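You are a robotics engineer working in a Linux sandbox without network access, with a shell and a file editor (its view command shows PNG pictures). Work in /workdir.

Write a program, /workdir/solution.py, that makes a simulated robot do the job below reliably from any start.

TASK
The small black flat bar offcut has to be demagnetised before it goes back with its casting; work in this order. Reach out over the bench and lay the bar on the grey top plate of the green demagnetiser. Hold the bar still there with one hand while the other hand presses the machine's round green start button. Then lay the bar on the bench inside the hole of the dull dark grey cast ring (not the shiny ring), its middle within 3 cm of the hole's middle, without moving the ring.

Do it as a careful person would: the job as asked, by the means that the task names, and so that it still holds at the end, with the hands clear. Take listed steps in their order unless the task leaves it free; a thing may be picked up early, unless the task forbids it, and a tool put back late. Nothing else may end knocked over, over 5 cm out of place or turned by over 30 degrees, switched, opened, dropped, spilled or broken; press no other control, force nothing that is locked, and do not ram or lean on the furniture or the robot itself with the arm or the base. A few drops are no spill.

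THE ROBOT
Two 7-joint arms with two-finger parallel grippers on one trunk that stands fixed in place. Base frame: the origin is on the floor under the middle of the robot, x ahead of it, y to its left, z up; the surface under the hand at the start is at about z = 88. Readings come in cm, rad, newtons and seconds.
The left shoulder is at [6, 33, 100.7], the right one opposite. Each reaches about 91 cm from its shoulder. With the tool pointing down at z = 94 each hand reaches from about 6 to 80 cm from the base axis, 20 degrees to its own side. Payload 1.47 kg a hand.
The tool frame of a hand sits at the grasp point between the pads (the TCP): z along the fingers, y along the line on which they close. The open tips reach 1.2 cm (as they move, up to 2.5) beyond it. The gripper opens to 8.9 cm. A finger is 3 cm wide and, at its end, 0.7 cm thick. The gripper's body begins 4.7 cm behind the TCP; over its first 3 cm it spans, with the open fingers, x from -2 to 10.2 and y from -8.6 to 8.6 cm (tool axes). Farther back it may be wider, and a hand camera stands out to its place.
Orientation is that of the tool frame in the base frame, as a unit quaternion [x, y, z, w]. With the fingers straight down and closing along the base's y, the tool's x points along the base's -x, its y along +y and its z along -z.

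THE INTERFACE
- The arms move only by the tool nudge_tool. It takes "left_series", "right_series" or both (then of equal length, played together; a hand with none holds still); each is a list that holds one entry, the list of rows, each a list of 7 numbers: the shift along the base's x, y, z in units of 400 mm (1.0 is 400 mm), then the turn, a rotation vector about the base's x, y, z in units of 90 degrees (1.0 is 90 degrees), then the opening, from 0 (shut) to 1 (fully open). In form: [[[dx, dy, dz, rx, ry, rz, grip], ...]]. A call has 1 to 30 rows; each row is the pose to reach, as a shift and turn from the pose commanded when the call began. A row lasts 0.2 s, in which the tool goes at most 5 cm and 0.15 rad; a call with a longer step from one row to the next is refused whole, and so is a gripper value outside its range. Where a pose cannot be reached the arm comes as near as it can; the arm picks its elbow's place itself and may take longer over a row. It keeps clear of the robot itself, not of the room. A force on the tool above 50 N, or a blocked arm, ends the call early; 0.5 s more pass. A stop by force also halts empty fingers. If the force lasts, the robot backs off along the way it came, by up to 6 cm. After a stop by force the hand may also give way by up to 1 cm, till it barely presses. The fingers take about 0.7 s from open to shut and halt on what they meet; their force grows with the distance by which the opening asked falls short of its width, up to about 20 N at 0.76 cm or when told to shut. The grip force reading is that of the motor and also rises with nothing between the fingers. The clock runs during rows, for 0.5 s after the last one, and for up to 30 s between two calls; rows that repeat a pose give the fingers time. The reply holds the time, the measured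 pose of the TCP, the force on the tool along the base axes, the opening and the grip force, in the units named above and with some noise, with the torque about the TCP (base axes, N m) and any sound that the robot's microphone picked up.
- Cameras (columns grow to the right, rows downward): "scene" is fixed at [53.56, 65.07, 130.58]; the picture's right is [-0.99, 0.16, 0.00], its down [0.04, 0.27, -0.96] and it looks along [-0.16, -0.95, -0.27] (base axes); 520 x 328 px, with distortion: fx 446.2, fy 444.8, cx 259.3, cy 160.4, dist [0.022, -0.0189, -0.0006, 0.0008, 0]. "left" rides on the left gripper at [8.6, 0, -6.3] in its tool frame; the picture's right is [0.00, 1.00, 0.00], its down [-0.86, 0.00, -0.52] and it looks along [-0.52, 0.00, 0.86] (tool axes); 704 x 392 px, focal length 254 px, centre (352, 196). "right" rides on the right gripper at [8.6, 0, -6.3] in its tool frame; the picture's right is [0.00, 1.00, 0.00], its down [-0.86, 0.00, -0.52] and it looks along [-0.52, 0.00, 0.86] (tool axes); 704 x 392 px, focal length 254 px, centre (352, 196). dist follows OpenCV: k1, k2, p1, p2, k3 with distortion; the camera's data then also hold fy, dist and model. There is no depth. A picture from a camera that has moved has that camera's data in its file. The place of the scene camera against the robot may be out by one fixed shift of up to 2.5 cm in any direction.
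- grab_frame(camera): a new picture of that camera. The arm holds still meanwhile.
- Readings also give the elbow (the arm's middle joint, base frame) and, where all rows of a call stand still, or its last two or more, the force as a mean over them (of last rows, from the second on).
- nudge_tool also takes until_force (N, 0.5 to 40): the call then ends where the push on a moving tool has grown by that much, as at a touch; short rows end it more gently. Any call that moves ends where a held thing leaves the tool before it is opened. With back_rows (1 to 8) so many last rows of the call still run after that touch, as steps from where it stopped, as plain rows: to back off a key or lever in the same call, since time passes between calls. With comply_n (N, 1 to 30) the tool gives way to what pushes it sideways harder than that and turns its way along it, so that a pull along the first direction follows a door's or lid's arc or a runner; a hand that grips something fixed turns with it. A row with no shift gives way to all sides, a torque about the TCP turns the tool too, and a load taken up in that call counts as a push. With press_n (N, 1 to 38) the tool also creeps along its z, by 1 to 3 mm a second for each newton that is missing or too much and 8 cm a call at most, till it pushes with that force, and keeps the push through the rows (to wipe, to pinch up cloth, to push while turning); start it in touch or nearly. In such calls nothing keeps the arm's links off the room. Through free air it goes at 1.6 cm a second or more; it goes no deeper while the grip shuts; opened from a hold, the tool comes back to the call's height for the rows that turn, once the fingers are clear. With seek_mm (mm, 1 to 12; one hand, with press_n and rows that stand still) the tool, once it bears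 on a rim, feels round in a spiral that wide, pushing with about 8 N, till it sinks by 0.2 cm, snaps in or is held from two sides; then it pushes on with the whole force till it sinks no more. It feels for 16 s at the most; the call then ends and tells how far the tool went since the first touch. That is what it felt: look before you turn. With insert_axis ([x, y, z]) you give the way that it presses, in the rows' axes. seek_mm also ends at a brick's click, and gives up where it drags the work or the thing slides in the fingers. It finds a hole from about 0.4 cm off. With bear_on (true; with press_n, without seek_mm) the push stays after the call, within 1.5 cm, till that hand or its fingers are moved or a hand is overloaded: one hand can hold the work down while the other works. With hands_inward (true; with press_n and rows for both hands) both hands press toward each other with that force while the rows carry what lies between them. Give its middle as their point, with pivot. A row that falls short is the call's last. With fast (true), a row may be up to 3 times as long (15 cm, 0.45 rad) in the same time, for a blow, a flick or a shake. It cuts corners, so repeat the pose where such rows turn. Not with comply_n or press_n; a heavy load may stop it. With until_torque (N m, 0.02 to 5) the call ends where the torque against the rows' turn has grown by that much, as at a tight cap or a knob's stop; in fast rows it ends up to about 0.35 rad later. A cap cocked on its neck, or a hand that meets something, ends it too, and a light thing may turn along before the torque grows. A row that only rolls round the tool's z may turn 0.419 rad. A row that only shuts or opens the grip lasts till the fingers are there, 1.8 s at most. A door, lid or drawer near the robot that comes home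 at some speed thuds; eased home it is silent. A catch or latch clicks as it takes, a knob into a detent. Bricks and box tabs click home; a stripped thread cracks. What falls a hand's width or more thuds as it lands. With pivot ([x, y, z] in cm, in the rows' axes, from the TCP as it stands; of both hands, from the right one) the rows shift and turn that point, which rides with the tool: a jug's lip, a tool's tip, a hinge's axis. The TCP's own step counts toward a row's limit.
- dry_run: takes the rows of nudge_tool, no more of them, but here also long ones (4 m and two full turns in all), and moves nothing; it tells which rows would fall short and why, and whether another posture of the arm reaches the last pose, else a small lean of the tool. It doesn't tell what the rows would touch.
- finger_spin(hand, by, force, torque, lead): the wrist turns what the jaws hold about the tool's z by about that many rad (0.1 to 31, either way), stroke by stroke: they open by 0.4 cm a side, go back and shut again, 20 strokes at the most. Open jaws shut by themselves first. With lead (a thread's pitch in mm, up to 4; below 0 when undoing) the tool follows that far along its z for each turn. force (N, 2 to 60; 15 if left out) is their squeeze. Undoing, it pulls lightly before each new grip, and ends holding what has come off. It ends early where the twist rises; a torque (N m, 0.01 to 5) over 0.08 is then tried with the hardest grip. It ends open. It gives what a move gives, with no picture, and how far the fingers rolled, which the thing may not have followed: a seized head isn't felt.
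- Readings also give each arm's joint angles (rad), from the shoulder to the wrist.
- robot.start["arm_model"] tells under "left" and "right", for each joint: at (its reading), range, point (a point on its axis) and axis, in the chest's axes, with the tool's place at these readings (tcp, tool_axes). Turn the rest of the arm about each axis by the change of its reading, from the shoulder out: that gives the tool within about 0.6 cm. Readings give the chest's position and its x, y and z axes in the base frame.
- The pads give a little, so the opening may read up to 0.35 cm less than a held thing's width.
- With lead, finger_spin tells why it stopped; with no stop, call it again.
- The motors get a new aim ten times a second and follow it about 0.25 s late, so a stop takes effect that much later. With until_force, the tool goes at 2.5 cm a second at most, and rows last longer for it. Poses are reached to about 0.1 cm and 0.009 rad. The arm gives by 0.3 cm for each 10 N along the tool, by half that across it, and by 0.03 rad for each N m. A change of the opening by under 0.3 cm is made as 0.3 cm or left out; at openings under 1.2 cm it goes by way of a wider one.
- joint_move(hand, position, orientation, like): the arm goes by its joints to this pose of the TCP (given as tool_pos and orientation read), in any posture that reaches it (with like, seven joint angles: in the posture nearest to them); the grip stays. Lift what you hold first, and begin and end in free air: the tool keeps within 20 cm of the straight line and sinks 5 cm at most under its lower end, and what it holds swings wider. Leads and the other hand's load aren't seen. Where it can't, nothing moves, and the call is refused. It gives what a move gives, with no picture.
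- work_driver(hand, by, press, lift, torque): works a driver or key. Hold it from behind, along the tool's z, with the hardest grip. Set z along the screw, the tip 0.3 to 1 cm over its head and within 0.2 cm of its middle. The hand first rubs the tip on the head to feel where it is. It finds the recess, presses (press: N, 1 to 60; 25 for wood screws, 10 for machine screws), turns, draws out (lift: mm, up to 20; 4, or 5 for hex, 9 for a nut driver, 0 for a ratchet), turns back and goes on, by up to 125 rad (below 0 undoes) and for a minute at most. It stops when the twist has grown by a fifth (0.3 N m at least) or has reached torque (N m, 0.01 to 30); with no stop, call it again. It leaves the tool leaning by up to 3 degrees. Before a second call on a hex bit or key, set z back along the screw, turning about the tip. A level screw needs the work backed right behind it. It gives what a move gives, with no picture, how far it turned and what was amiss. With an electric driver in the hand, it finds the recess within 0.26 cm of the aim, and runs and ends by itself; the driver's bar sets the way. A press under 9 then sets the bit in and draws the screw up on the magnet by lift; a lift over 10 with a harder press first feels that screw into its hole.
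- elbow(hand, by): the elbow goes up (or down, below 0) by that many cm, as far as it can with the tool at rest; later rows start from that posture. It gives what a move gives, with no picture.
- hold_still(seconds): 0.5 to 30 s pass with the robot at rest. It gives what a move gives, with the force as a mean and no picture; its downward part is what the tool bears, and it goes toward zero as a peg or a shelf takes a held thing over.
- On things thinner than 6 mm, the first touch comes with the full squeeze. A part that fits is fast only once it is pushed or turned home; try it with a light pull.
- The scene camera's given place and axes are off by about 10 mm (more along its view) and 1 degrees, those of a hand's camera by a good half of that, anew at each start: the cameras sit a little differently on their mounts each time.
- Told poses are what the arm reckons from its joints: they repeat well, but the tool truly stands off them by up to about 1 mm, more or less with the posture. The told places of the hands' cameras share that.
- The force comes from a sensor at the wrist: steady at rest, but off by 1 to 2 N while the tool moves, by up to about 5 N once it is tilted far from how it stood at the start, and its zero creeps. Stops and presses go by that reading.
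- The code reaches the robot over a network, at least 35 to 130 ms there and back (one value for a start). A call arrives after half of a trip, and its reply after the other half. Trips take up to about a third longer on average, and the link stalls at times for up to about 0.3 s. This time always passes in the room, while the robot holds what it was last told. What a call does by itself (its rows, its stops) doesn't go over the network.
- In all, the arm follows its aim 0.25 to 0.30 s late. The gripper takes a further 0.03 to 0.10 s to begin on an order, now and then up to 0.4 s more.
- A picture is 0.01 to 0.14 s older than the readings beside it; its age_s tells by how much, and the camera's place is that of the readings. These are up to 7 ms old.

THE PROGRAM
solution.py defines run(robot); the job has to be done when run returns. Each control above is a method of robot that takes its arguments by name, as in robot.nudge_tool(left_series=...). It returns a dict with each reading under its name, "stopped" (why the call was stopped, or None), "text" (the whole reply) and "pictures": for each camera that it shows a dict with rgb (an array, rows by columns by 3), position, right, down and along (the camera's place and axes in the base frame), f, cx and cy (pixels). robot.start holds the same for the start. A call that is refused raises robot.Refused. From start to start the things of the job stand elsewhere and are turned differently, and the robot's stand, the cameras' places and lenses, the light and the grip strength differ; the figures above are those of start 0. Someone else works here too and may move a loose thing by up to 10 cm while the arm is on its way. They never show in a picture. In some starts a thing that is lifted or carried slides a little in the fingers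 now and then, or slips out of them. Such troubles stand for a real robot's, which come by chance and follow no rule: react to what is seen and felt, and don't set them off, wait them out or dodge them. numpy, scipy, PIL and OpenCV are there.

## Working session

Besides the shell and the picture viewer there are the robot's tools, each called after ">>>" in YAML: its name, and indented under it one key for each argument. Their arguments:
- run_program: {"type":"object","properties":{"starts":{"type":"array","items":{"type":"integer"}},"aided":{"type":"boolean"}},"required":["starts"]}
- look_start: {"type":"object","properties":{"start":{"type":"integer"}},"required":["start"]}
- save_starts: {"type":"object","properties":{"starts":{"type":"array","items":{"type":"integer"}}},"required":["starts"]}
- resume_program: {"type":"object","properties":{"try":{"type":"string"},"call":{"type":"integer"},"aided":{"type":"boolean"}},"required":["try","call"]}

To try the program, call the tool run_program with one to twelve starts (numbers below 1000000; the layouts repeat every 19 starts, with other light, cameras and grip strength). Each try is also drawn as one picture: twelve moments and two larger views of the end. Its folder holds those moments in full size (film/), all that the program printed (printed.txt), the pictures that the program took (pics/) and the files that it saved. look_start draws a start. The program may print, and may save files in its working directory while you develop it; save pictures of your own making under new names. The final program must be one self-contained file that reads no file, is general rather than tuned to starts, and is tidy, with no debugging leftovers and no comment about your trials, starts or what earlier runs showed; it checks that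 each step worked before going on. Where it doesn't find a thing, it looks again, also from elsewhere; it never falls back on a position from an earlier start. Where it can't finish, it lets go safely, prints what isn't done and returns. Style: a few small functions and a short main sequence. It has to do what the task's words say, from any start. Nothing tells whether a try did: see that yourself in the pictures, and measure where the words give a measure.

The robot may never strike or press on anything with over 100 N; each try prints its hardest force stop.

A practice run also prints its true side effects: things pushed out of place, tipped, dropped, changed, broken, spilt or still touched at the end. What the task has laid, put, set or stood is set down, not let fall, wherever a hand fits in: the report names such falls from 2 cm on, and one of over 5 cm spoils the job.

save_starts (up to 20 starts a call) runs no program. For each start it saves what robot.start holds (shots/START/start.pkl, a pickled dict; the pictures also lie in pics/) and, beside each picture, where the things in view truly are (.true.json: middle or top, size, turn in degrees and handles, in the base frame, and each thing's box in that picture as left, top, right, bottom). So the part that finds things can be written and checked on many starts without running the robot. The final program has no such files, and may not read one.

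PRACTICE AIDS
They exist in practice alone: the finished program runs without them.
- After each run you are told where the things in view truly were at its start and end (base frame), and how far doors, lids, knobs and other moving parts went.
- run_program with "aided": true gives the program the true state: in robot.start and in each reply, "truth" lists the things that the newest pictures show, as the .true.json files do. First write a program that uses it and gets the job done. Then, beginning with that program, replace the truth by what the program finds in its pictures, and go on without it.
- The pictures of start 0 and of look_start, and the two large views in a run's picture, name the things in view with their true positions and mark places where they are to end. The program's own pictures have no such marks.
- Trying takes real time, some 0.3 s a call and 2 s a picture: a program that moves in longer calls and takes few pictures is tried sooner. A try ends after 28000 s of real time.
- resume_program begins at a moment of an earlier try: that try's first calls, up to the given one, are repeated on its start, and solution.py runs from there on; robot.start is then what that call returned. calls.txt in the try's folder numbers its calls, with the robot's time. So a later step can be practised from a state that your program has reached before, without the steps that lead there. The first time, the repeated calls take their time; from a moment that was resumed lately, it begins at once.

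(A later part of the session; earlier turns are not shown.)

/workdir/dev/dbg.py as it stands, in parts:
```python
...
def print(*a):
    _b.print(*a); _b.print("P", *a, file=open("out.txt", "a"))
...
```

View /workdir/runs/016_start211/film.png

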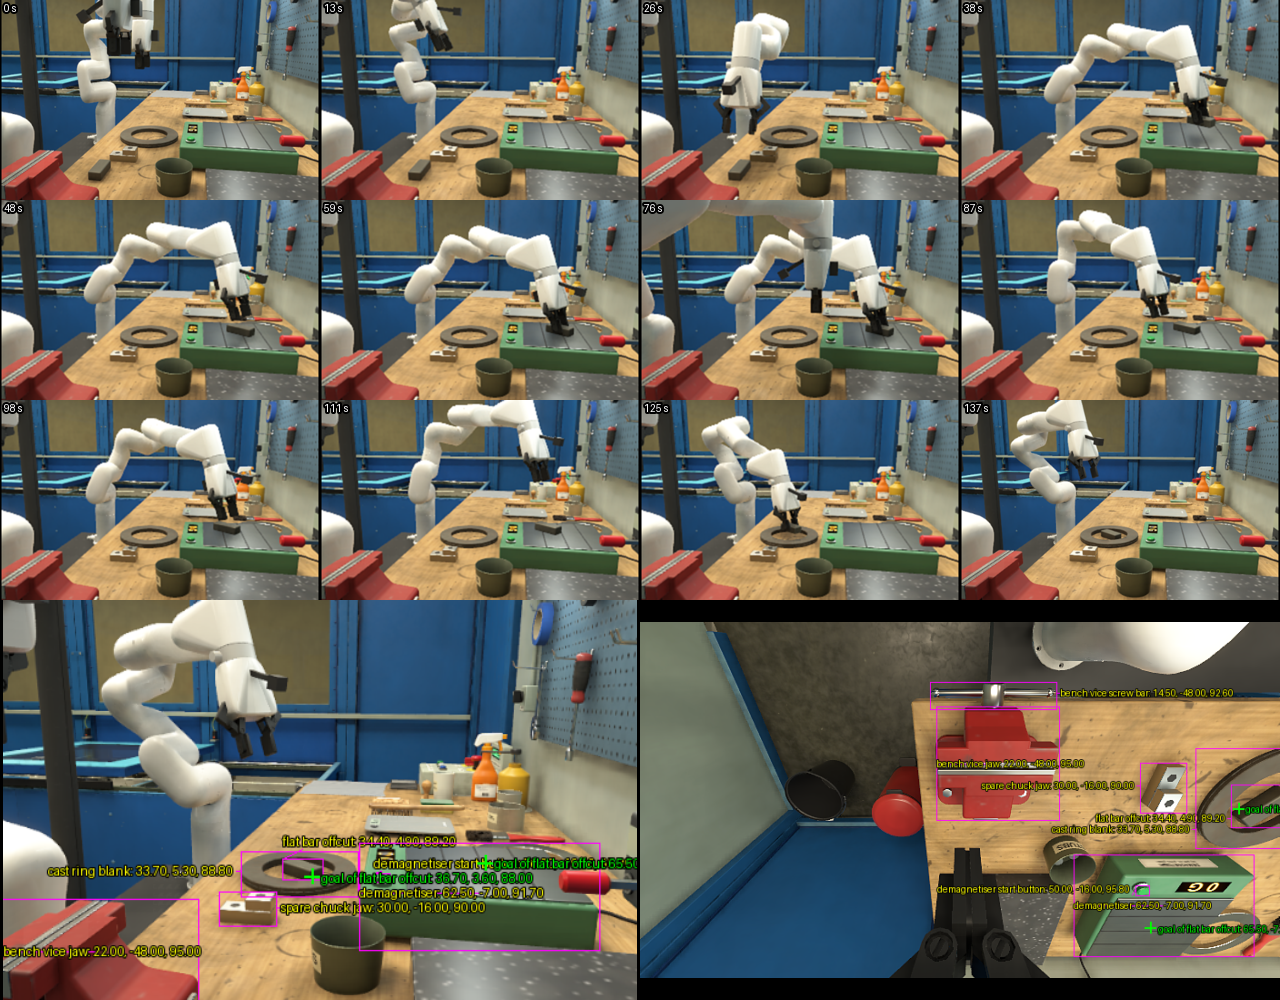

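>>> run_program:
  starts: [5301,18277,40410,77123,91850,123457,250006,314159,482913,600011,765432,999001]

```text
start 5301: the program ran to its end; ended at 82 s after 57 calls; force stops 0; side effects: none; picture: runs/017_start5301/film.png
truly, at the start (base frame, cm): flat bar offcut middle [47.0, -23.4, 89.2], turned 90.0 degrees; demagnetiser plate top [70.5, -12.0, 95.4], turned 90.0 degrees; demagnetiser start button middle [55.0, -21.0, 95.8], slid to -0.0 (shut 0.0, open 0.5); checking bench top top [60.0, 25.0, 88.0], turned 90.0 degrees; bench vice jaw middle [27.0, -53.0, 95.0], slid to -0.0 (shut 0.0, open 8.0); stub tin middle [51.5, -35.0, 91.0], turned 90.0 degrees; bar stub middle [49.8, -36.0, 89.2], turned 90.0 degrees; spare chuck jaw middle [35.0, -21.0, 90.0], turned 90.0 degrees; bar stub middle [51.5, -33.0, 89.2], turned 90.0 degrees; cast ring blank middle [29.0, -4.1, 88.8], turned 90.0 degrees; bar stub middle [53.2, -36.0, 89.2], turned 90.0 degrees; demagnetiser middle [67.5, -12.0, 91.7], turned 90.0 degrees; parts scale tare button middle [51.4, 34.0, 89.9], slid to -0.0 (shut 0.0, open 0.2); gauge lifting lever middle [74.7, -50.6, 107.0], turned to -0.0 degrees (shut 0.0, open 45.0); parts scale middle [60.0, 39.5, 88.9], turned -90.0 degrees; gauge power key middle [77.7, -44.3, 105.0], slid to -0.0 (shut 0.0, open 0.2)
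truly, at the end (base frame, cm): flat bar offcut middle [29.7, -4.5, 89.2], turned 55.0 degrees; demagnetiser plate top [70.5, -12.0, 95.4], turned 90.0 degrees; demagnetiser start button middle [55.0, -21.0, 95.8], slid to -0.0 (shut 0.0, open 0.5); checking bench top top [60.0, 25.0, 88.0], turned 90.0 degrees; cast ring blank middle [29.0, -4.1, 88.8], turned 90.0 degrees; bench vice jaw middle [27.0, -53.0, 95.0], slid to -0.0 (shut 0.0, open 8.0); bench vice screw bar middle [19.5, -53.0, 92.6], turned to -0.0 degrees (shut 0.0, open 200.0); spare chuck jaw middle [35.0, -21.0, 90.0], turned 90.0 degrees
truly, parts that move: demagnetiser start button slides from 0 (shut) to 5 (open) mm: -0 at the start, -0 to 3.7 on the way, -0 at the end; bench vice jaw slides from 0 (shut) to 80 (open) mm: -0 at the start, -0 to -0 on the way, -0 at the end; parts scale tare button slides from 0 (shut) to 2 (open) mm: -0 at the start, -0 to -0 on the way, -0 at the end; gauge lifting lever turns from 0 (shut) to 45 (open) degrees: -0 at the start, -0 to -0 on the way, -0 at the end; gauge power key slides from 0 (shut) to 2 (open) mm: -0 at the start, -0 to -0 on the way, -0 at the end; bench vice screw bar turns from 0 (shut) to 200 (open) degrees: -0 at the start, -0 to -0 on the way, -0 at the end; gauge zero key slides from 0 (shut) to 2 (open) mm: -0 at the start, -0 to -0 on the way, -0 at the end; gauge plunger slides from 0 (shut) to 28 (open) mm: -0 at the start, -0 to -0 on the way, -0 at the end
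The bar lies 0.8 cm from the middle of the ring.
Done.

start 18277: the program ran to its end; ended at 76 s after 55 calls; force stops 0; side effects: none; picture: runs/017_start18277/film.png
truly, at the start (base frame, cm): flat bar offcut middle [28.3, -13.6, 89.2], turned 90.0 degrees; demagnetiser plate top [65.5, -12.0, 95.4], turned 90.0 degrees; demagnetiser start button middle [50.0, -21.0, 95.8], slid to -0.0 (shut 0.0, open 0.5); checking bench top top [55.0, 25.0, 88.0], turned 90.0 degrees; spare chuck jaw middle [30.0, -21.0, 90.0], turned 90.0 degrees; stub tin middle [46.5, -35.0, 91.0], turned 90.0 degrees; bar stub middle [46.5, -33.0, 89.2], turned 90.0 degrees; bar stub middle [44.8, -36.0, 89.2], turned 90.0 degrees; cast ring blank middle [49.6, 16.4, 88.8], turned 90.0 degrees; bar stub middle [48.3, -36.0, 89.2], turned 90.0 degrees; bench vice jaw middle [22.0, -53.0, 95.0], slid to -0.0 (shut 0.0, open 8.0); demagnetiser middle [62.5, -12.0, 91.7], turned 90.0 degrees; parts scale tare button middle [46.4, 34.0, 89.9], slid to -0.0 (shut 0.0, open 0.2)
truly, at the end (base frame, cm): flat bar offcut middle [50.6, 15.8, 89.2], turned 145.0 degrees; demagnetiser plate top [65.5, -12.0, 95.4], turned 90.0 degrees; demagnetiser start button middle [50.0, -21.0, 95.8], slid to -0.0 (shut 0.0, open 0.5); checking bench top top [55.0, 25.0, 88.0], turned 90.0 degrees; bench vice jaw middle [22.0, -53.0, 95.0], slid to -0.0 (shut 0.0, open 8.0); cast ring blank middle [49.6, 16.4, 88.8], turned 90.0 degrees; bench vice screw bar middle [14.5, -53.0, 92.6], turned to -0.0 degrees (shut 0.0, open 200.0); parts scale tare button middle [46.4, 34.0, 89.9], slid to -0.0 (shut 0.0, open 0.2); parts scale middle [55.0, 39.5, 88.9], turned -90.0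 degrees; demagnetiser middle [62.5, -12.0, 91.7], turned 90.0 degrees; bar stub middle [44.8, -36.0, 89.2], turned 90.0 degrees; stub tin middle [46.5, -35.0, 91.0], turned 90.0 degrees; turned ring middle [78.5, 16.0, 88.7], turned 90.0 degrees; spare chuck jaw middle [30.0, -21.0, 90.0], turned 90.0 degrees; bar stub middle [48.3, -36.0, 89.2], turned 90.0 degrees; bar stub middle [46.5, -33.0, 89.2], turned 90.0 degrees
truly, parts that move: demagnetiser start button slides from 0 (shut) to 5 (open) mm: -0 at the start, -0 to 3.7 on the way, -0 at the end; bench vice jaw slides from 0 (shut) to 80 (open) mm: -0 at the start, -0 to -0 on the way, -0 at the end; parts scale tare button slides from 0 (shut) to 2 (open) mm: -0 at the start, -0 to -0 on the way, -0 at the end; bench vice screw bar turns from 0 (shut) to 200 (open) degrees: -0 at the start, -0 to -0 on the way, -0 at the end; gauge power key slides from 0 (shut) to 2 (open) mm: -0 at the start, -0 to -0 on the way, -0 at the end; gauge plunger slides from 0 (shut) to 28 (open) mm: -0 at the start, -0 to -0 on the way, -0 at the end
The bar lies 1.2 cm from the middle of the ring.
Done.

start 40410: the program ran to its end; ended at 80 s after 55 calls; force stops 0; side effects: none; picture: runs/017_start40410/film.png
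truly, at the start (base frame, cm): flat bar offcut middle [21.2, 13.6, 89.2], turned 90.0 degrees; demagnetiser plate top [65.5, -7.0, 95.4], turned 90.0 degrees; demagnetiser start button middle [50.0, -16.0, 95.8], slid to -0.0 (shut 0.0, open 0.5); checking bench top top [55.0, 30.0, 88.0], turned 90.0 degrees; spare chuck jaw middle [30.0, -16.0, 90.0], turned 90.0 degrees; stub tin middle [46.5, -30.0, 91.0], turned 90.0 degrees; bar stub middle [46.5, -28.0, 89.2], turned 90.0 degrees; bar stub middle [44.8, -31.0, 89.2], turned 90.0 degrees; cast ring blank middle [48.7, 22.9, 88.8], turned 90.0 degrees; bar stub middle [48.3, -31.0, 89.2], turned 90.0 degrees; demagnetiser middle [62.5, -7.0, 91.7], turned 90.0 degrees; parts scale tare button middle [46.4, 39.0, 89.9], slid to -0.0 (shut 0.0, open 0.2); bench vice jaw middle [22.0, -48.0, 95.0], slid to -0.0 (shut 0.0, open 8.0); parts scale middle [55.0, 44.5, 88.9], turned -90.0 degrees
truly, at the end (base frame, cm): flat bar offcut middle [49.4, 22.4, 89.2], turned 145.0 degrees; demagnetiser plate top [65.5, -7.0, 95.4], turned 90.0 degrees; demagnetiser start button middle [50.0, -16.0, 95.8], slid to -0.0 (shut 0.0, open 0.5); checking bench top top [55.0, 30.0, 88.0], turned 90.0 degrees; cast ring blank middle [48.7, 22.9, 88.8], turned 90.0 degrees; bench vice jaw middle [22.0, -48.0, 95.0], slid to -0.0 (shut 0.0, open 8.0); bench vice screw bar middle [14.5, -48.0, 92.6], turned to -0.0 degrees (shut 0.0, open 200.0); parts scale tare button middle [46.4, 39.0, 89.9], slid to -0.0 (shut 0.0, open 0.2); parts scale middle [55.0, 44.5, 88.9], turned -90.0 degrees; demagnetiser middle [62.5, -7.0, 91.7], turned 90.0 degrees; turned ring middle [78.5, 21.0, 88.7], turned 90.0 degrees
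truly, parts that move: demagnetiser start button slides from 0 (shut) to 5 (open) mm: -0 at the start, -0 to 3.7 on the way, -0 at the end; parts scale tare button slides from 0 (shut) to 2 (open) mm: -0 at the start, -0 to -0 on the way, -0 at the end; bench vice jaw slides from 0 (shut) to 80 (open) mm: -0 at the start, -0 to -0 on the way, -0 at the end; bench vice screw bar turns from 0 (shut) to 200 (open) degrees: -0 at the start, -0 to -0 on the way, -0 at the end; gauge plunger slides from 0 (shut) to 28 (open) mm: -0 at the start, -0 to -0 on the way, -0 at the end; gauge lifting lever turns from 0 (shut) to 45 (open) degrees: -0 at the start, -0 to -0 on the way, -0 at the end
The bar lies 0.7 cm from the middle of the ring.
Done.

start 77123: the program ran to its end; ended at 84 s after 58 calls; force stops 0; side effects: none; picture: runs/017_start77123/film.png
truly, at the start (base frame, cm): flat bar offcut middle [26.2, -25.8, 89.2], turned 90.0 degrees; demagnetiser plate top [65.5, -7.0, 95.4], turned 90.0 degrees; demagnetiser start button middle [50.0, -16.0, 95.8], slid to -0.0 (shut 0.0, open 0.5); checking bench top top [55.0, 30.0, 88.0], turned 90.0 degrees; spare chuck jaw middle [30.0, -16.0, 90.0], turned 90.0 degrees; cast ring blank middle [33.7, 5.3, 88.8], turned 90.0 degrees; stub tin middle [46.5, -30.0, 91.0], turned 90.0 degrees; bar stub middle [44.8, -31.0, 89.2], turned 90.0 degrees; bar stub middle [46.5, -28.0, 89.2], turned 90.0 degrees; bar stub middle [48.3, -31.0, 89.2], turned 90.0 degrees; bench vice jaw middle [22.0, -48.0, 95.0], slid to -0.0 (shut 0.0, open 8.0); demagnetiser middle [62.5, -7.0, 91.7], turned 90.0 degrees; bench vice screw bar middle [14.5, -48.0, 92.6], turned to -0.0 degrees (shut 0.0, open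 200.0)
truly, at the end (base frame, cm): flat bar offcut middle [34.5, 4.7, 89.2], turned 145.0 degrees; demagnetiser plate top [65.5, -7.0, 95.4], turned 90.0 degrees; demagnetiser start button middle [50.0, -16.0, 95.8], slid to -0.0 (shut 0.0, open 0.5); checking bench top top [55.0, 30.0, 88.0], turned 90.0 degrees; bench vice jaw middle [22.0, -48.0, 95.0], slid to -0.0 (shut 0.0, open 8.0); cast ring blank middle [33.7, 5.3, 88.8], turned 90.0 degrees; bench vice screw bar middle [14.5, -48.0, 92.6], turned to -0.0 degrees (shut 0.0, open 200.0); spare chuck jaw middle [30.0, -16.0, 90.0], turned 90.0 degrees; demagnetiser middle [62.5, -7.0, 91.7], turned 90.0 degrees
truly, parts that move: demagnetiser start button slides from 0 (shut) to 5 (open) mm: -0 at the start, -0 to 3.7 on the way, -0 at the end; bench vice jaw slides from 0 (shut) to 80 (open) mm: -0 at the start, -0 to -0 on the way, -0 at the end; bench vice screw bar turns from 0 (shut) to 200 (open) degrees: -0 at the start, -0 to -0 on the way, -0 at the end; parts scale tare button slides from 0 (shut) to 2 (open) mm: -0 at the start, -0 to -0 on the way, -0 at the end; gauge power key slides from 0 (shut) to 2 (open) mm: -0 at the start, -0 to -0 on the way, -0 at the end; gauge plunger slides from 0 (shut) to 28 (open) mm: -0 at the start, -0 to -0 on the way, -0 at the end; gauge lifting lever turns from 0 (shut) to 45 (open) degrees: -0 at the start, -0 to -0 on the way, -0 at the end; gauge zero key slides from 0 (shut) to 2 (open) mm: -0 at the start, -0 to -0 on the way, -0 at the end
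The bar lies 1.0 cm from the middle of the ring.
Done.

start 91850: the program ran to its end; ended at 83 s after 55 calls; force stops 0; side effects: none; picture: runs/017_start91850/film.png
truly, at the start (base frame, cm): flat bar offcut middle [23.0, 0.8, 89.2], turned 90.0 degrees; demagnetiser plate top [65.5, -7.0, 95.4], turned 90.0 degrees; demagnetiser start button middle [50.0, -16.0, 95.8], slid to -0.0 (shut 0.0, open 0.5); checking bench top top [55.0, 30.0, 88.0], turned 90.0 degrees; stub tin middle [46.5, -30.0, 91.0], turned 90.0 degrees; bar stub middle [46.5, -28.0, 89.2], turned 90.0 degrees; bar stub middle [44.8, -31.0, 89.2], turned 90.0 degrees; bar stub middle [48.3, -31.0, 89.2], turned 90.0 degrees; spare chuck jaw middle [30.0, -16.0, 90.0], turned 90.0 degrees; cast ring blank middle [54.3, 22.4, 88.8], turned 90.0 degrees; gauge power key middle [72.8, -39.3, 105.0], slid to -0.0 (shut 0.0, open 0.2); parts scale tare button middle [46.4, 39.0, 89.9], slid to -0.0 (shut 0.0, open 0.2); demagnetiser middle [62.5, -7.0, 91.7], turned 90.0 degrees; gauge lifting lever middle [69.7, -45.5, 107.0], turned to -0.0 degrees (shut 0.0, open 45.0); gauge plunger middle [74.5, -41.0, 102.3], slid to -0.0 (shut 0.0, open 2.8); bench vice jaw middle [22.0, -48.0, 95.0], slid to -0.0 (shut 0.0, open 8.0)
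truly, at the end (base frame, cm): flat bar offcut middle [55.1, 21.8, 89.2], turned 145.0 degrees; demagnetiser plate top [65.5, -7.0, 95.4], turned 90.0 degrees; demagnetiser start button middle [50.0, -16.0, 95.8], slid to -0.0 (shut 0.0, open 0.5); checking bench top top [55.0, 30.0, 88.0], turned 90.0 degrees; bench vice jaw middle [22.0, -48.0, 95.0], slid to -0.0 (shut 0.0, open 8.0); cast ring blank middle [54.3, 22.4, 88.8], turned 90.0 degrees; bench vice screw bar middle [14.5, -48.0, 92.6], turned to -0.0 degrees (shut 0.0, open 200.0); parts scale tare button middle [46.4, 39.0, 89.9], slid to -0.0 (shut 0.0, open 0.2); parts scale middle [55.0, 44.5, 88.9], turned -90.0 degrees; demagnetiser middle [62.5, -7.0, 91.7], turned 90.0 degrees; turned ring middle [78.5, 21.0, 88.7], turned 90.0 degrees; oil brush middle [79.5, 38.0, 88.8], turned -180.0 degrees; wire brush middle [57.0, 59.5, 90.0], turned -180.0 degrees
truly, parts that move: demagnetiser start button slides from 0 (shut) to 5 (open) mm: -0 at the start, -0 to 3.7 on the way, -0 at the end; gauge power key slides from 0 (shut) to 2 (open) mm: -0 at the start, -0 to -0 on the way, -0 at the end; parts scale tare button slides from 0 (shut) to 2 (open) mm: -0 at the start, -0 to -0 on the way, -0 at the end; gauge lifting lever turns from 0 (shut) to 45 (open) degrees: -0 at the start, -0 to -0 on the way, -0 at the end; gauge plunger slides from 0 (shut) to 28 (open) mm: -0 at the start, -0 to -0 on the way, -0 at the end; bench vice jaw slides from 0 (shut) to 80 (open) mm: -0 at the start, -0 to -0 on the way, -0 at the end; bench vice screw bar turns from 0 (shut) to 200 (open) degrees: -0 at the start, -0 to -0 on the way, -0 at the end
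The bar lies 1.1 cm from the middle of the ring.
Done.

start 123457: the program ran to its end; ended at 102 s after 76 calls; force stops 0; side effects: none; picture: runs/017_start123457/film.png
truly, at the start (base frame, cm): flat bar offcut middle [39.7, -6.7, 89.2], turned 90.0 degrees; demagnetiser plate top [65.5, -12.0, 95.4], turned 90.0 degrees; demagnetiser start button middle [50.0, -21.0, 95.8], slid to -0.0 (shut 0.0, open 0.5); checking bench top top [55.0, 25.0, 88.0], turned 90.0 degrees; spare chuck jaw middle [30.0, -21.0, 90.0], turned 90.0 degrees; stub tin middle [46.5, -35.0, 91.0], turned 90.0 degrees; cast ring blank middle [24.7, 20.7, 88.8], turned 90.0 degrees; bar stub middle [46.5, -33.0, 89.2], turned 90.0 degrees; bar stub middle [44.8, -36.0, 89.2], turned 90.0 degrees; bar stub middle [48.3, -36.0, 89.2], turned 90.0 degrees; parts scale tare button middle [46.4, 34.0, 89.9], slid to -0.0 (shut 0.0, open 0.2); demagnetiser middle [62.5, -12.0, 91.7], turned 90.0 degrees; bench vice jaw middle [22.0, -53.0, 95.0], slid to -0.0 (shut 0.0, open 8.0)
truly, at the end (base frame, cm): flat bar offcut middle [25.5, 20.2, 89.2], turned 145.0 degrees; demagnetiser plate top [65.5, -12.0, 95.4], turned 90.0 degrees; demagnetiser start button middle [50.0, -21.0, 95.8], slid to -0.0 (shut 0.0, open 0.5); checking bench top top [55.0, 25.0, 88.0], turned 90.0 degrees; bench vice jaw middle [22.0, -53.0, 95.0], slid to -0.0 (shut 0.0, open 8.0); cast ring blank middle [24.7, 20.7, 88.8], turned 90.0 degrees; bench vice screw bar middle [14.5, -53.0, 92.6], turned to -0.0 degrees (shut 0.0, open 200.0); parts scale tare button middle [46.4, 34.0, 89.9], slid to -0.0 (shut 0.0, open 0.2); stub tin middle [46.5, -35.0, 91.0], turned 90.0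 degrees; spare chuck jaw middle [30.0, -21.0, 90.0], turned 90.0 degrees; bar stub middle [48.3, -36.0, 89.2], turned 90.0 degrees; bar stub middle [46.5, -33.0, 89.2], turned 90.0 degrees
truly, parts that move: demagnetiser start button slides from 0 (shut) to 5 (open) mm: -0 at the start, -0 to 3.8 on the way, -0 at the end; parts scale tare button slides from 0 (shut) to 2 (open) mm: -0 at the start, -0 to -0 on the way, -0 at the end; bench vice jaw slides from 0 (shut) to 80 (open) mm: -0 at the start, -0 to -0 on the way, -0 at the end; bench vice screw bar turns from 0 (shut) to 200 (open) degrees: -0 at the start, -0 to -0 on the way, -0 at the end; gauge plunger slides from 0 (shut) to 28 (open) mm: -0 at the start, -0 to -0 on the way, -0 at the end; gauge lifting lever turns from 0 (shut) to 45 (open) degrees: -0 at the start, -0 to -0 on the way, -0 at the end
Setback: the bar is no longer where it was seen.
The bar lies 0.9 cm from the middle of the ring.
Done.

start 250006: the program ran to its end; ended at 114 s after 104 calls; force stops 0; side effects: none; picture: runs/017_start250006/film.png
truly, at the start (base frame, cm): flat bar offcut middle [23.0, 0.8, 89.2], turned 90.0 degrees; demagnetiser plate top [65.5, -7.0, 95.4], turned 90.0 degrees; demagnetiser start button middle [50.0, -16.0, 95.8], slid to -0.0 (shut 0.0, open 0.5); checking bench top top [55.0, 30.0, 88.0], turned 90.0 degrees; spare chuck jaw middle [30.0, -16.0, 90.0], turned 90.0 degrees; stub tin middle [46.5, -30.0, 91.0], turned 90.0 degrees; bar stub middle [46.5, -28.0, 89.2], turned 90.0 degrees; bar stub middle [44.8, -31.0, 89.2], turned 90.0 degrees; cast ring blank middle [54.3, 22.4, 88.8], turned 90.0 degrees; bar stub middle [48.3, -31.0, 89.2], turned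 90.0 degrees; parts scale tare button middle [46.4, 39.0, 89.9], slid to -0.0 (shut 0.0, open 0.2); bench vice jaw middle [22.0, -48.0, 95.0], slid to -0.0 (shut 0.0, open 8.0); demagnetiser middle [62.5, -7.0, 91.7], turned 90.0 degrees
truly, at the end (base frame, cm): flat bar offcut middle [55.3, 21.8, 89.2], turned 145.0 degrees; demagnetiser plate top [65.5, -7.0, 95.4], turned 90.0 degrees; demagnetiser start button middle [50.0, -16.0, 95.8], slid to -0.0 (shut 0.0, open 0.5); checking bench top top [55.0, 30.0, 88.0], turned 90.0 degrees; bench vice jaw middle [22.0, -48.0, 95.0], slid to -0.0 (shut 0.0, open 8.0); cast ring blank middle [54.3, 22.4, 88.8], turned 90.0 degrees; bench vice screw bar middle [14.5, -48.0, 92.6], turned to -0.0 degrees (shut 0.0, open 200.0); parts scale tare button middle [46.4, 39.0, 89.9], slid to -0.0 (shut 0.0, open 0.2); parts scale middle [55.0, 44.5, 88.9], turned -90.0 degrees; demagnetiser middle [62.5, -7.0, 91.7], turned 90.0 degrees; turned ring middle [78.5, 21.0, 88.7], turned 90.0 degrees; oil brush middle [79.5, 38.0, 88.8], turned -180.0 degrees; wire brush middle [57.0, 59.5, 90.0], turned -180.0 degrees; nut driver middle [89.5, 33.7, 119.4], turned -165.0 degrees
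truly, parts that move: demagnetiser start button slides from 0 (shut) to 5 (open) mm: -0 at the start, -0 to 3.7 on the way, -0 at the end; parts scale tare button slides from 0 (shut) to 2 (open) mm: -0 at the start, -0 to -0 on the way, -0 at the end; bench vice jaw slides from 0 (shut) to 80 (open) mm: -0 at the start, -0 to -0 on the way, -0 at the end; bench vice screw bar turns from 0 (shut) to 200 (open) degrees: -0 at the start, -0 to -0 on the way, -0 at the end; gauge power key slides from 0 (shut) to 2 (open) mm: -0 at the start, -0 to -0 on the way, -0 at the end; gauge plunger slides from 0 (shut) to 28 (open) mm: -0 at the start, -0 to -0 on the way, -0 at the end; gauge lifting lever turns from 0 (shut) to 45 (open) degrees: -0 at the start, -0 to -0 on the way, -0 at the end
Setback: the bar is no longer where it was seen.
Setback: the left hand did not get there (stopped in row 14 (left hand): the held thing left the tool; the commanded pose is now the measured one).
The bar lies 1.1 cm from the middle of the ring.
Done.

start 314159: the program ran to its end; ended at 85 s after 58 calls; force stops 0; side effects: none; picture: runs/017_start314159/film.png
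truly, at the start (base frame, cm): flat bar offcut middle [43.7, -24.9, 89.2], turned 90.0 degrees; demagnetiser plate top [70.5, -12.0, 95.4], turned 90.0 degrees; demagnetiser start button middle [55.0, -21.0, 95.8], slid to -0.0 (shut 0.0, open 0.5); checking bench top top [60.0, 25.0, 88.0], turned 90.0 degrees; cast ring blank middle [30.2, 9.6, 88.8], turned 90.0 degrees; spare chuck jaw middle [35.0, -21.0, 90.0], turned 90.0 degrees; stub tin middle [51.5, -35.0, 91.0], turned 90.0 degrees; bar stub middle [51.5, -33.0, 89.2], turned 90.0 degrees; bar stub middle [49.8, -36.0, 89.2], turned 90.0 degrees; bar stub middle [53.3, -36.0, 89.2], turned 90.0 degrees; bench vice jaw middle [27.0, -53.0, 95.0], slid to -0.0 (shut 0.0, open 8.0); parts scale tare button middle [51.4, 34.0, 89.9], slid to -0.0 (shut 0.0, open 0.2)
truly, at the end (base frame, cm): flat bar offcut middle [30.8, 9.2, 89.2], turned 54.0 degrees; demagnetiser plate top [70.5, -12.0, 95.4], turned 90.0 degrees; demagnetiser start button middle [55.0, -21.0, 95.8], slid to -0.0 (shut 0.0, open 0.5); checking bench top top [60.0, 25.0, 88.0], turned 90.0 degrees; cast ring blank middle [30.2, 9.6, 88.8], turned 90.0 degrees; bench vice jaw middle [27.0, -53.0, 95.0], slid to -0.0 (shut 0.0, open 8.0); bench vice screw bar middle [19.5, -53.0, 92.6], turned to -0.0 degrees (shut 0.0, open 200.0); spare chuck jaw middle [35.0, -21.0, 90.0], turned 90.0 degrees; parts scale tare button middle [51.4, 34.0, 89.9], slid to -0.0 (shut 0.0, open 0.2)
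truly, parts that move: demagnetiser start button slides from 0 (shut) to 5 (open) mm: -0 at the start, -0 to 3.6 on the way, -0 at the end; bench vice jaw slides from 0 (shut) to 80 (open) mm: -0 at the start, -0 to -0 on the way, -0 at the end; parts scale tare button slides from 0 (shut) to 2 (open) mm: -0 at the start, -0 to -0 on the way, -0 at the end; bench vice screw bar turns from 0 (shut) to 200 (open) degrees: -0 at the start, -0 to -0 on the way, -0 at the end; gauge power key slides from 0 (shut) to 2 (open) mm: -0 at the start, -0 to -0 on the way, -0 at the end; gauge lifting lever turns from 0 (shut) to 45 (open) degrees: -0 at the start, -0 to -0 on the way, -0 at the end; gauge plunger slides from 0 (shut) to 28 (open) mm: -0 at the start, -0 to -0 on the way, -0 at the end
The bar lies 0.6 cm from the middle of the ring.
Done.

start 482913: the program ran to its end; ended at 121 s after 100 calls; force stops 0; side effects: none; picture: runs/017_start482913/film.png
truly, at the start (base frame, cm): flat bar offcut middle [33.0, -23.7, 89.2], turned 90.0 degrees; demagnetiser plate top [65.5, -7.0, 95.4], turned 90.0 degrees; demagnetiser start button middle [50.0, -16.0, 95.8], slid to -0.0 (shut 0.0, open 0.5); checking bench top top [55.0, 30.0, 88.0], turned 90.0 degrees; cast ring blank middle [37.7, 19.0, 88.8], turned 90.0 degrees; spare chuck jaw middle [30.0, -16.0, 90.0], turned 90.0 degrees; stub tin middle [46.5, -30.0, 91.0], turned 90.0 degrees; bar stub middle [44.8, -31.0, 89.2], turned 90.0 degrees; bar stub middle [46.5, -28.0, 89.2], turned 90.0 degrees; bar stub middle [48.3, -31.0, 89.2], turned 90.0 degrees; bench vice jaw middle [22.0, -48.0, 95.0], slid to -0.0 (shut 0.0, open 8.0); parts scale tare button middle [46.4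, 39.0, 89.9], slid to -0.0 (shut 0.0, open 0.2); demagnetiser middle [62.5, -7.0, 91.7], turned 90.0 degrees
truly, at the end (base frame, cm): flat bar offcut middle [38.5, 18.6, 89.2], turned 145.0 degrees; demagnetiser plate top [65.5, -7.0, 95.4], turned 90.0 degrees; demagnetiser start button middle [50.0, -16.0, 95.8], slid to -0.0 (shut 0.0, open 0.5); checking bench top top [55.0, 30.0, 88.0], turned 90.0 degrees; bench vice jaw middle [22.0, -48.0, 95.0], slid to -0.0 (shut 0.0, open 8.0); cast ring blank middle [37.7, 19.0, 88.8], turned 90.0 degrees; bench vice screw bar middle [14.5, -48.0, 92.6], turned to -0.0 degrees (shut 0.0, open 200.0); parts scale tare button middle [46.4, 39.0, 89.9], slid to -0.0 (shut 0.0, open 0.2); spare chuck jaw middle [30.0, -16.0, 90.0], turned 90.0 degrees; parts scale middle [55.0, 44.5, 88.9], turned -90.0 degrees
truly, parts that move: demagnetiser start button slides from 0 (shut) to 5 (open) mm: -0 at the start, -0 to 3.6 on the way, -0 at the end; bench vice jaw slides from 0 (shut) to 80 (open) mm: -0 at the start, -0 to -0 on the way, -0 at the end; parts scale tare button slides from 0 (shut) to 2 (open) mm: -0 at the start, -0 to -0 on the way, -0 at the end; bench vice screw bar turns from 0 (shut) to 200 (open) degrees: -0 at the start, -0 to -0 on the way, -0 at the end; gauge power key slides from 0 (shut) to 2 (open) mm: -0 at the start, -0 to -0 on the way, -0 at the end; gauge lifting lever turns from 0 (shut) to 45 (open) degrees: -0 at the start, -0 to -0 on the way, -0 at the end; gauge zero key slides from 0 (shut) to 2 (open) mm: -0 at the start, -0 to -0 on the way, -0 at the end; gauge plunger slides from 0 (shut) to 28 (open) mm: -0 at the start, -0 to -0 on the way, -0 at the end
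Setback: the bar is no longer where it was seen.
Setback: the left hand did not get there (stopped in row 6 (left hand): the held thing left the tool; the commanded pose is now the measured one).
The bar lies 0.9 cm from the middle of the ring.
Done.

start 600011: the program ran to its end; ended at 79 s after 55 calls; force stops 0; side effects: none; picture: runs/017_start600011/film.png
truly, at the start (base frame, cm): flat bar offcut middle [46.8, -9.5, 89.2], turned 90.0 degrees; demagnetiser plate top [70.5, -7.0, 95.4], turned 90.0 degrees; demagnetiser start button middle [55.0, -16.0, 95.8], slid to -0.0 (shut 0.0, open 0.5); checking bench top top [60.0, 30.0, 88.0], turned 90.0 degrees; cast ring blank middle [29.3, 0.2, 88.8], turned 90.0 degrees; spare chuck jaw middle [35.0, -16.0, 90.0], turned 90.0 degrees; bench vice jaw middle [27.0, -48.0, 95.0], slid to -0.0 (shut 0.0, open 8.0); stub tin middle [51.5, -30.0, 91.0], turned 90.0 degrees; bar stub middle [49.8, -31.0, 89.2], turned 90.0 degrees; bar stub middle [51.5, -28.0, 89.2], turned 90.0 degrees; parts scale tare button middle [51.4, 39.0, 89.9], slid to -0.0 (shut 0.0, open 0.2); bar stub middle [53.3, -31.0, 89.2], turned 90.0 degrees; bench vice screw bar middle [19.5, -48.0, 92.6], turned to -0.0 degrees (shut 0.0, open 200.0); demagnetiser middle [67.5, -7.0, 91.7], turned 90.0 degrees
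truly, at the end (base frame, cm): flat bar offcut middle [30.1, -0.4, 89.2], turned 55.0 degrees; demagnetiser plate top [70.5, -7.0, 95.4], turned 90.0 degrees; demagnetiser start button middle [55.0, -16.0, 95.8], slid to -0.0 (shut 0.0, open 0.5); checking bench top top [60.0, 30.0, 88.0], turned 90.0 degrees; cast ring blank middle [29.3, 0.2, 88.8], turned 90.0 degrees; bench vice jaw middle [27.0, -48.0, 95.0], slid to -0.0 (shut 0.0, open 8.0); bench vice screw bar middle [19.5, -48.0, 92.6], turned to -0.0 degrees (shut 0.0, open 200.0); spare chuck jaw middle [35.0, -16.0, 90.0], turned 90.0 degrees
truly, parts that move: demagnetiser start button slides from 0 (shut) to 5 (open) mm: -0 at the start, -0 to 5 on the way, -0 at the end; bench vice jaw slides from 0 (shut) to 80 (open) mm: -0 at the start, -0 to -0 on the way, -0 at the end; parts scale tare button slides from 0 (shut) to 2 (open) mm: -0 at the start, -0 to -0 on the way, -0 at the end; bench vice screw bar turns from 0 (shut) to 200 (open) degrees: -0 at the start, -0 to -0 on the way, -0 at the end; gauge power key slides from 0 (shut) to 2 (open) mm: -0 at the start, -0 to -0 on the way, -0 at the end; gauge plunger slides from 0 (shut) to 28 (open) mm: -0 at the start, -0 to -0 on the way, -0 at the end; gauge lifting lever turns from 0 (shut) to 45 (open) degrees: -0 at the start, -0 to -0 on the way, -0 at the end; gauge zero key slides from 0 (shut) to 2 (open) mm: -0 at the start, -0 to -0 on the way, -0 at the end
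The bar lies 0.9 cm from the middle of the ring.
Done.

start 765432: the program ran to its end; ended at 82 s after 55 calls; force stops 0; side effects: none; picture: runs/017_start765432/film.png
truly, at the start (base frame, cm): flat bar offcut middle [27.8, -5.1, 89.2], turned 90.0 degrees; demagnetiser plate top [70.5, -7.0, 95.4], turned 90.0 degrees; demagnetiser start button middle [55.0, -16.0, 95.8], slid to -0.0 (shut 0.0, open 0.5); checking bench top top [60.0, 30.0, 88.0], turned 90.0 degrees; spare chuck jaw middle [35.0, -16.0, 90.0], turned 90.0 degrees; cast ring blank middle [56.0, 22.6, 88.8], turned 90.0 degrees; stub tin middle [51.5, -30.0, 91.0], turned 90.0 degrees; bar stub middle [51.5, -28.0, 89.2], turned 90.0 degrees; bar stub middle [49.8, -31.0, 89.2], turned 90.0 degrees; bar stub middle [53.3, -31.0, 89.2], turned 90.0 degrees; parts scale tare button middle [51.4, 39.0, 89.9], slid to -0.0 (shut 0.0, open 0.2); bench vice jaw middle [27.0, -48.0, 95.0], slid to -0.0 (shut 0.0, open 8.0)
truly, at the end (base frame, cm): flat bar offcut middle [56.8, 22.1, 89.2], turned 145.0 degrees; demagnetiser plate top [70.5, -7.0, 95.4], turned 90.0 degrees; demagnetiser start button middle [55.0, -16.0, 95.8], slid to -0.0 (shut 0.0, open 0.5); checking bench top top [60.0, 30.0, 88.0], turned 90.0 degrees; cast ring blank middle [56.0, 22.6, 88.8], turned 90.0 degrees; bench vice jaw middle [27.0, -48.0, 95.0], slid to -0.0 (shut 0.0, open 8.0); bench vice screw bar middle [19.5, -48.0, 92.6], turned to -0.0 degrees (shut 0.0, open 200.0); parts scale tare button middle [51.4, 39.0, 89.9], slid to -0.0 (shut 0.0, open 0.2); parts scale middle [60.0, 44.5, 88.9], turned -90.0 degrees; demagnetiser middle [67.5, -7.0, 91.7], turned 90.0 degrees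; turned ring middle [83.5, 21.0, 88.7], turned 90.0 degrees
truly, parts that move: demagnetiser start button slides from 0 (shut) to 5 (open) mm: -0 at the start, -0 to 3.7 on the way, -0 at the end; parts scale tare button slides from 0 (shut) to 2 (open) mm: -0 at the start, -0 to -0 on the way, -0 at the end; bench vice jaw slides from 0 (shut) to 80 (open) mm: -0 at the start, -0 to -0 on the way, -0 at the end; bench vice screw bar turns from 0 (shut) to 200 (open) degrees: -0 at the start, -0 to -0 on the way, -0 at the end; gauge plunger slides from 0 (shut) to 28 (open) mm: -0 at the start, -0 to -0 on the way, -0 at the end; gauge lifting lever turns from 0 (shut) to 45 (open) degrees: -0 at the start, -0 to -0 on the way, -0 at the end
The bar lies 0.9 cm from the middle of the ring.
Done.

start 999001: the program ran to its end; ended at 81 s after 57 calls; force stops 0; side effects: none; picture: runs/017_start999001/film.png
truly, at the start (base frame, cm): flat bar offcut middle [47.0, -23.4, 89.2], turned 90.0 degrees; demagnetiser plate top [70.5, -12.0, 95.4], turned 90.0 degrees; demagnetiser start button middle [55.0, -21.0, 95.8], slid to -0.0 (shut 0.0, open 0.5); checking bench top top [60.0, 25.0, 88.0], turned 90.0 degrees; spare chuck jaw middle [35.0, -21.0, 90.0], turned 90.0 degrees; cast ring blank middle [29.0, -4.1, 88.8], turned 90.0 degrees; stub tin middle [51.5, -35.0, 91.0], turned 90.0 degrees; bar stub middle [53.3, -36.0, 89.2], turned 90.0 degrees; bench vice jaw middle [27.0, -53.0, 95.0], slid to -0.0 (shut 0.0, open 8.0); bench vice screw bar middle [19.5, -53.0, 92.6], turned to -0.0 degrees (shut 0.0, open 200.0)
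truly, at the end (base frame, cm): flat bar offcut middle [29.6, -4.5, 89.2], turned 55.0 degrees; demagnetiser plate top [70.5, -12.0, 95.4], turned 90.0 degrees; demagnetiser start button middle [55.0, -21.0, 95.8], slid to -0.0 (shut 0.0, open 0.5); checking bench top top [60.0, 25.0, 88.0], turned 90.0 degrees; cast ring blank middle [29.0, -4.1, 88.8], turned 90.0 degrees; bench vice jaw middle [27.0, -53.0, 95.0], slid to -0.0 (shut 0.0, open 8.0); bench vice screw bar middle [19.5, -53.0, 92.6], turned to -0.0 degrees (shut 0.0, open 200.0); spare chuck jaw middle [35.0, -21.0, 90.0], turned 90.0 degrees
truly, parts that move: demagnetiser start button slides from 0 (shut) to 5 (open) mm: -0 at the start, -0 to 3.6 on the way, -0 at the end; bench vice jaw slides from 0 (shut) to 80 (open) mm: -0 at the start, -0 to -0 on the way, -0 at the end; bench vice screw bar turns from 0 (shut) to 200 (open) degrees: -0 at the start, -0 to -0 on the way, -0 at the end; parts scale tare button slides from 0 (shut) to 2 (open) mm: -0 at the start, -0 to -0 on the way, -0 at the end; gauge plunger slides from 0 (shut) to 28 (open) mm: -0 at the start, -0 to -0 on the way, -0 at the end
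The bar lies 0.8 cm from the middle of the ring.
Done.
```

```bash
cd /workdir; cmp solution.py runs/017_start600011/solution.py && cmp solution.py runs/016_start210/solution.py && echo same; grep -c "left the tool" runs/01[67]_*/printed.txt | grep -v ':0'; grep -c "no longer where" runs/01[67]_*/printed.txt | grep -v ':0'; grep -hiE "force|stop" runs/017_start600011/printed.txt | head; ls runs/017_start600011/pics | grep png | tr '\n' ' '
python3 - <<'EOF'
import glob
from PIL import Image
r=sorted(glob.glob('/workdir/runs/017_start600011/pics/*right*.png'))[-2:]
f=sorted(glob.glob('/workdir/runs/017_start600011/film/*.png'))
print(r,f)
ims=[Image.open(p).convert('RGB').resize((560,312)) for p in r]+[Image.open(p).convert('RGB').resize((560,312)) for p in f[4:8]]
W=Image.new('RGB',(1120,936))
for i,m in enumerate(ims): W.paste(m,(560*(i%2),312*(i//2)))
W.save('/workdir/dev/check600011.png')
EOF
```

```text
same
runs/016_start210/printed.txt:1
runs/016_start211/printed.txt:4
runs/016_start217/printed.txt:2
runs/016_start218/printed.txt:1
runs/017_start250006/printed.txt:1
runs/017_start482913/printed.txt:1
runs/016_start215/printed.txt:1
runs/016_start218/printed.txt:1
runs/017_start123457/printed.txt:1
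runs/017_start250006/printed.txt:1
runs/017_start482913/printed.txt:1
000_left.png 000_right.png 000_scene.png 003_left.png 006_left.png 008_left.png 011_left.png 015_left.png 018_left.png 022_left.png 024_left.png 028_left.png 044_right.png 047_right.png 053_left.png 064_left.png 067_left.png ['/workdir/runs/017_start600011/pics/044_right.png', '/workdir/runs/017_start600011/pics/047_right.png'] ['/workdir/runs/017_start600011/film/00_0s.png', '/workdir/runs/017_start600011/film/01_7s.png', '/workdir/runs/017_start600011/film/02_13s.png', '/workdir/runs/017_start600011/film/03_25s.png', '/workdir/runs/017_start600011/film/04_30s.png', '/workdir/runs/017_start600011/film/05_37s.png', '/workdir/runs/017_start600011/film/06_43s.png', '/workdir/runs/017_start600011/film/07_50s.png', '/workdir/runs/017_start600011/film/08_57s.png', '/workdir/runs/017_start600011/film/09_70s.png', '/workdir/runs/017_start600011/film/10_75s.png', '/workdir/runs/017_start600011/film/11_79s.png']
```

View /workdir/dev/check600011.png

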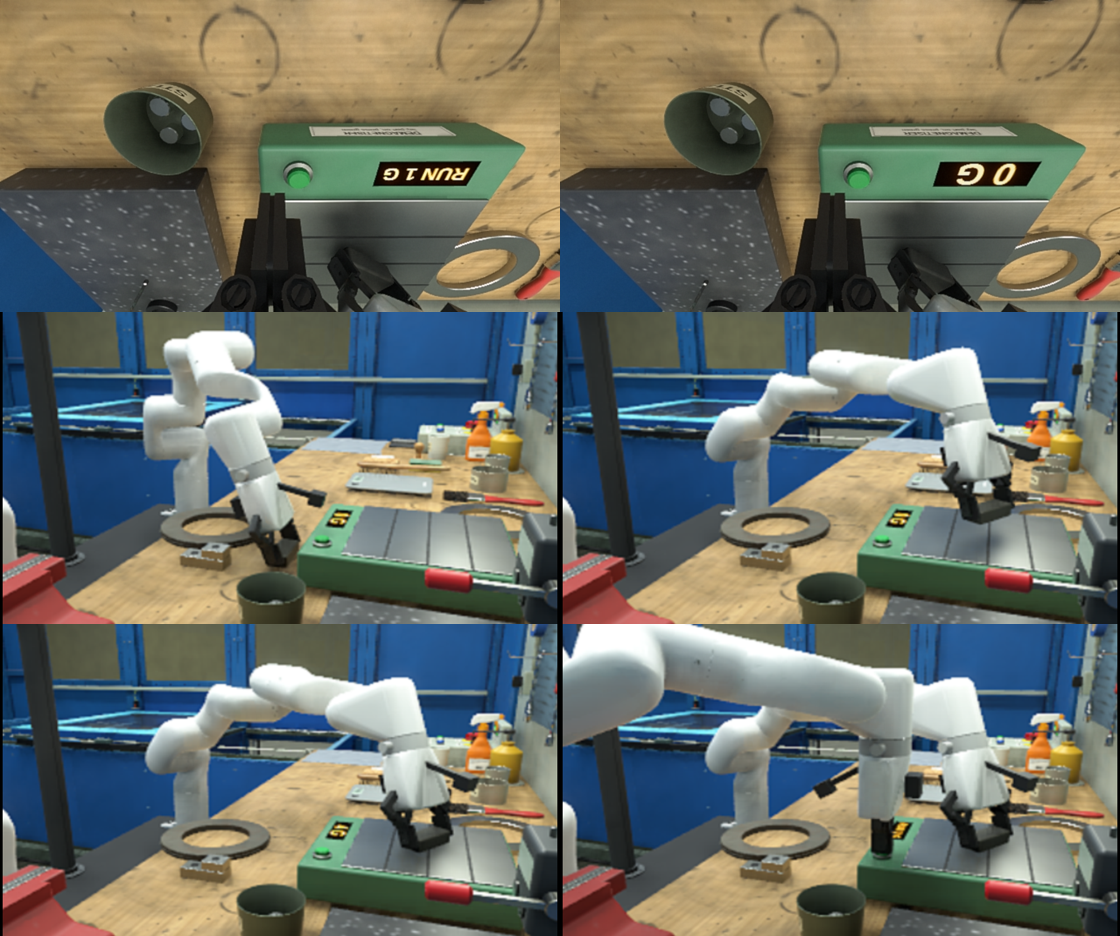

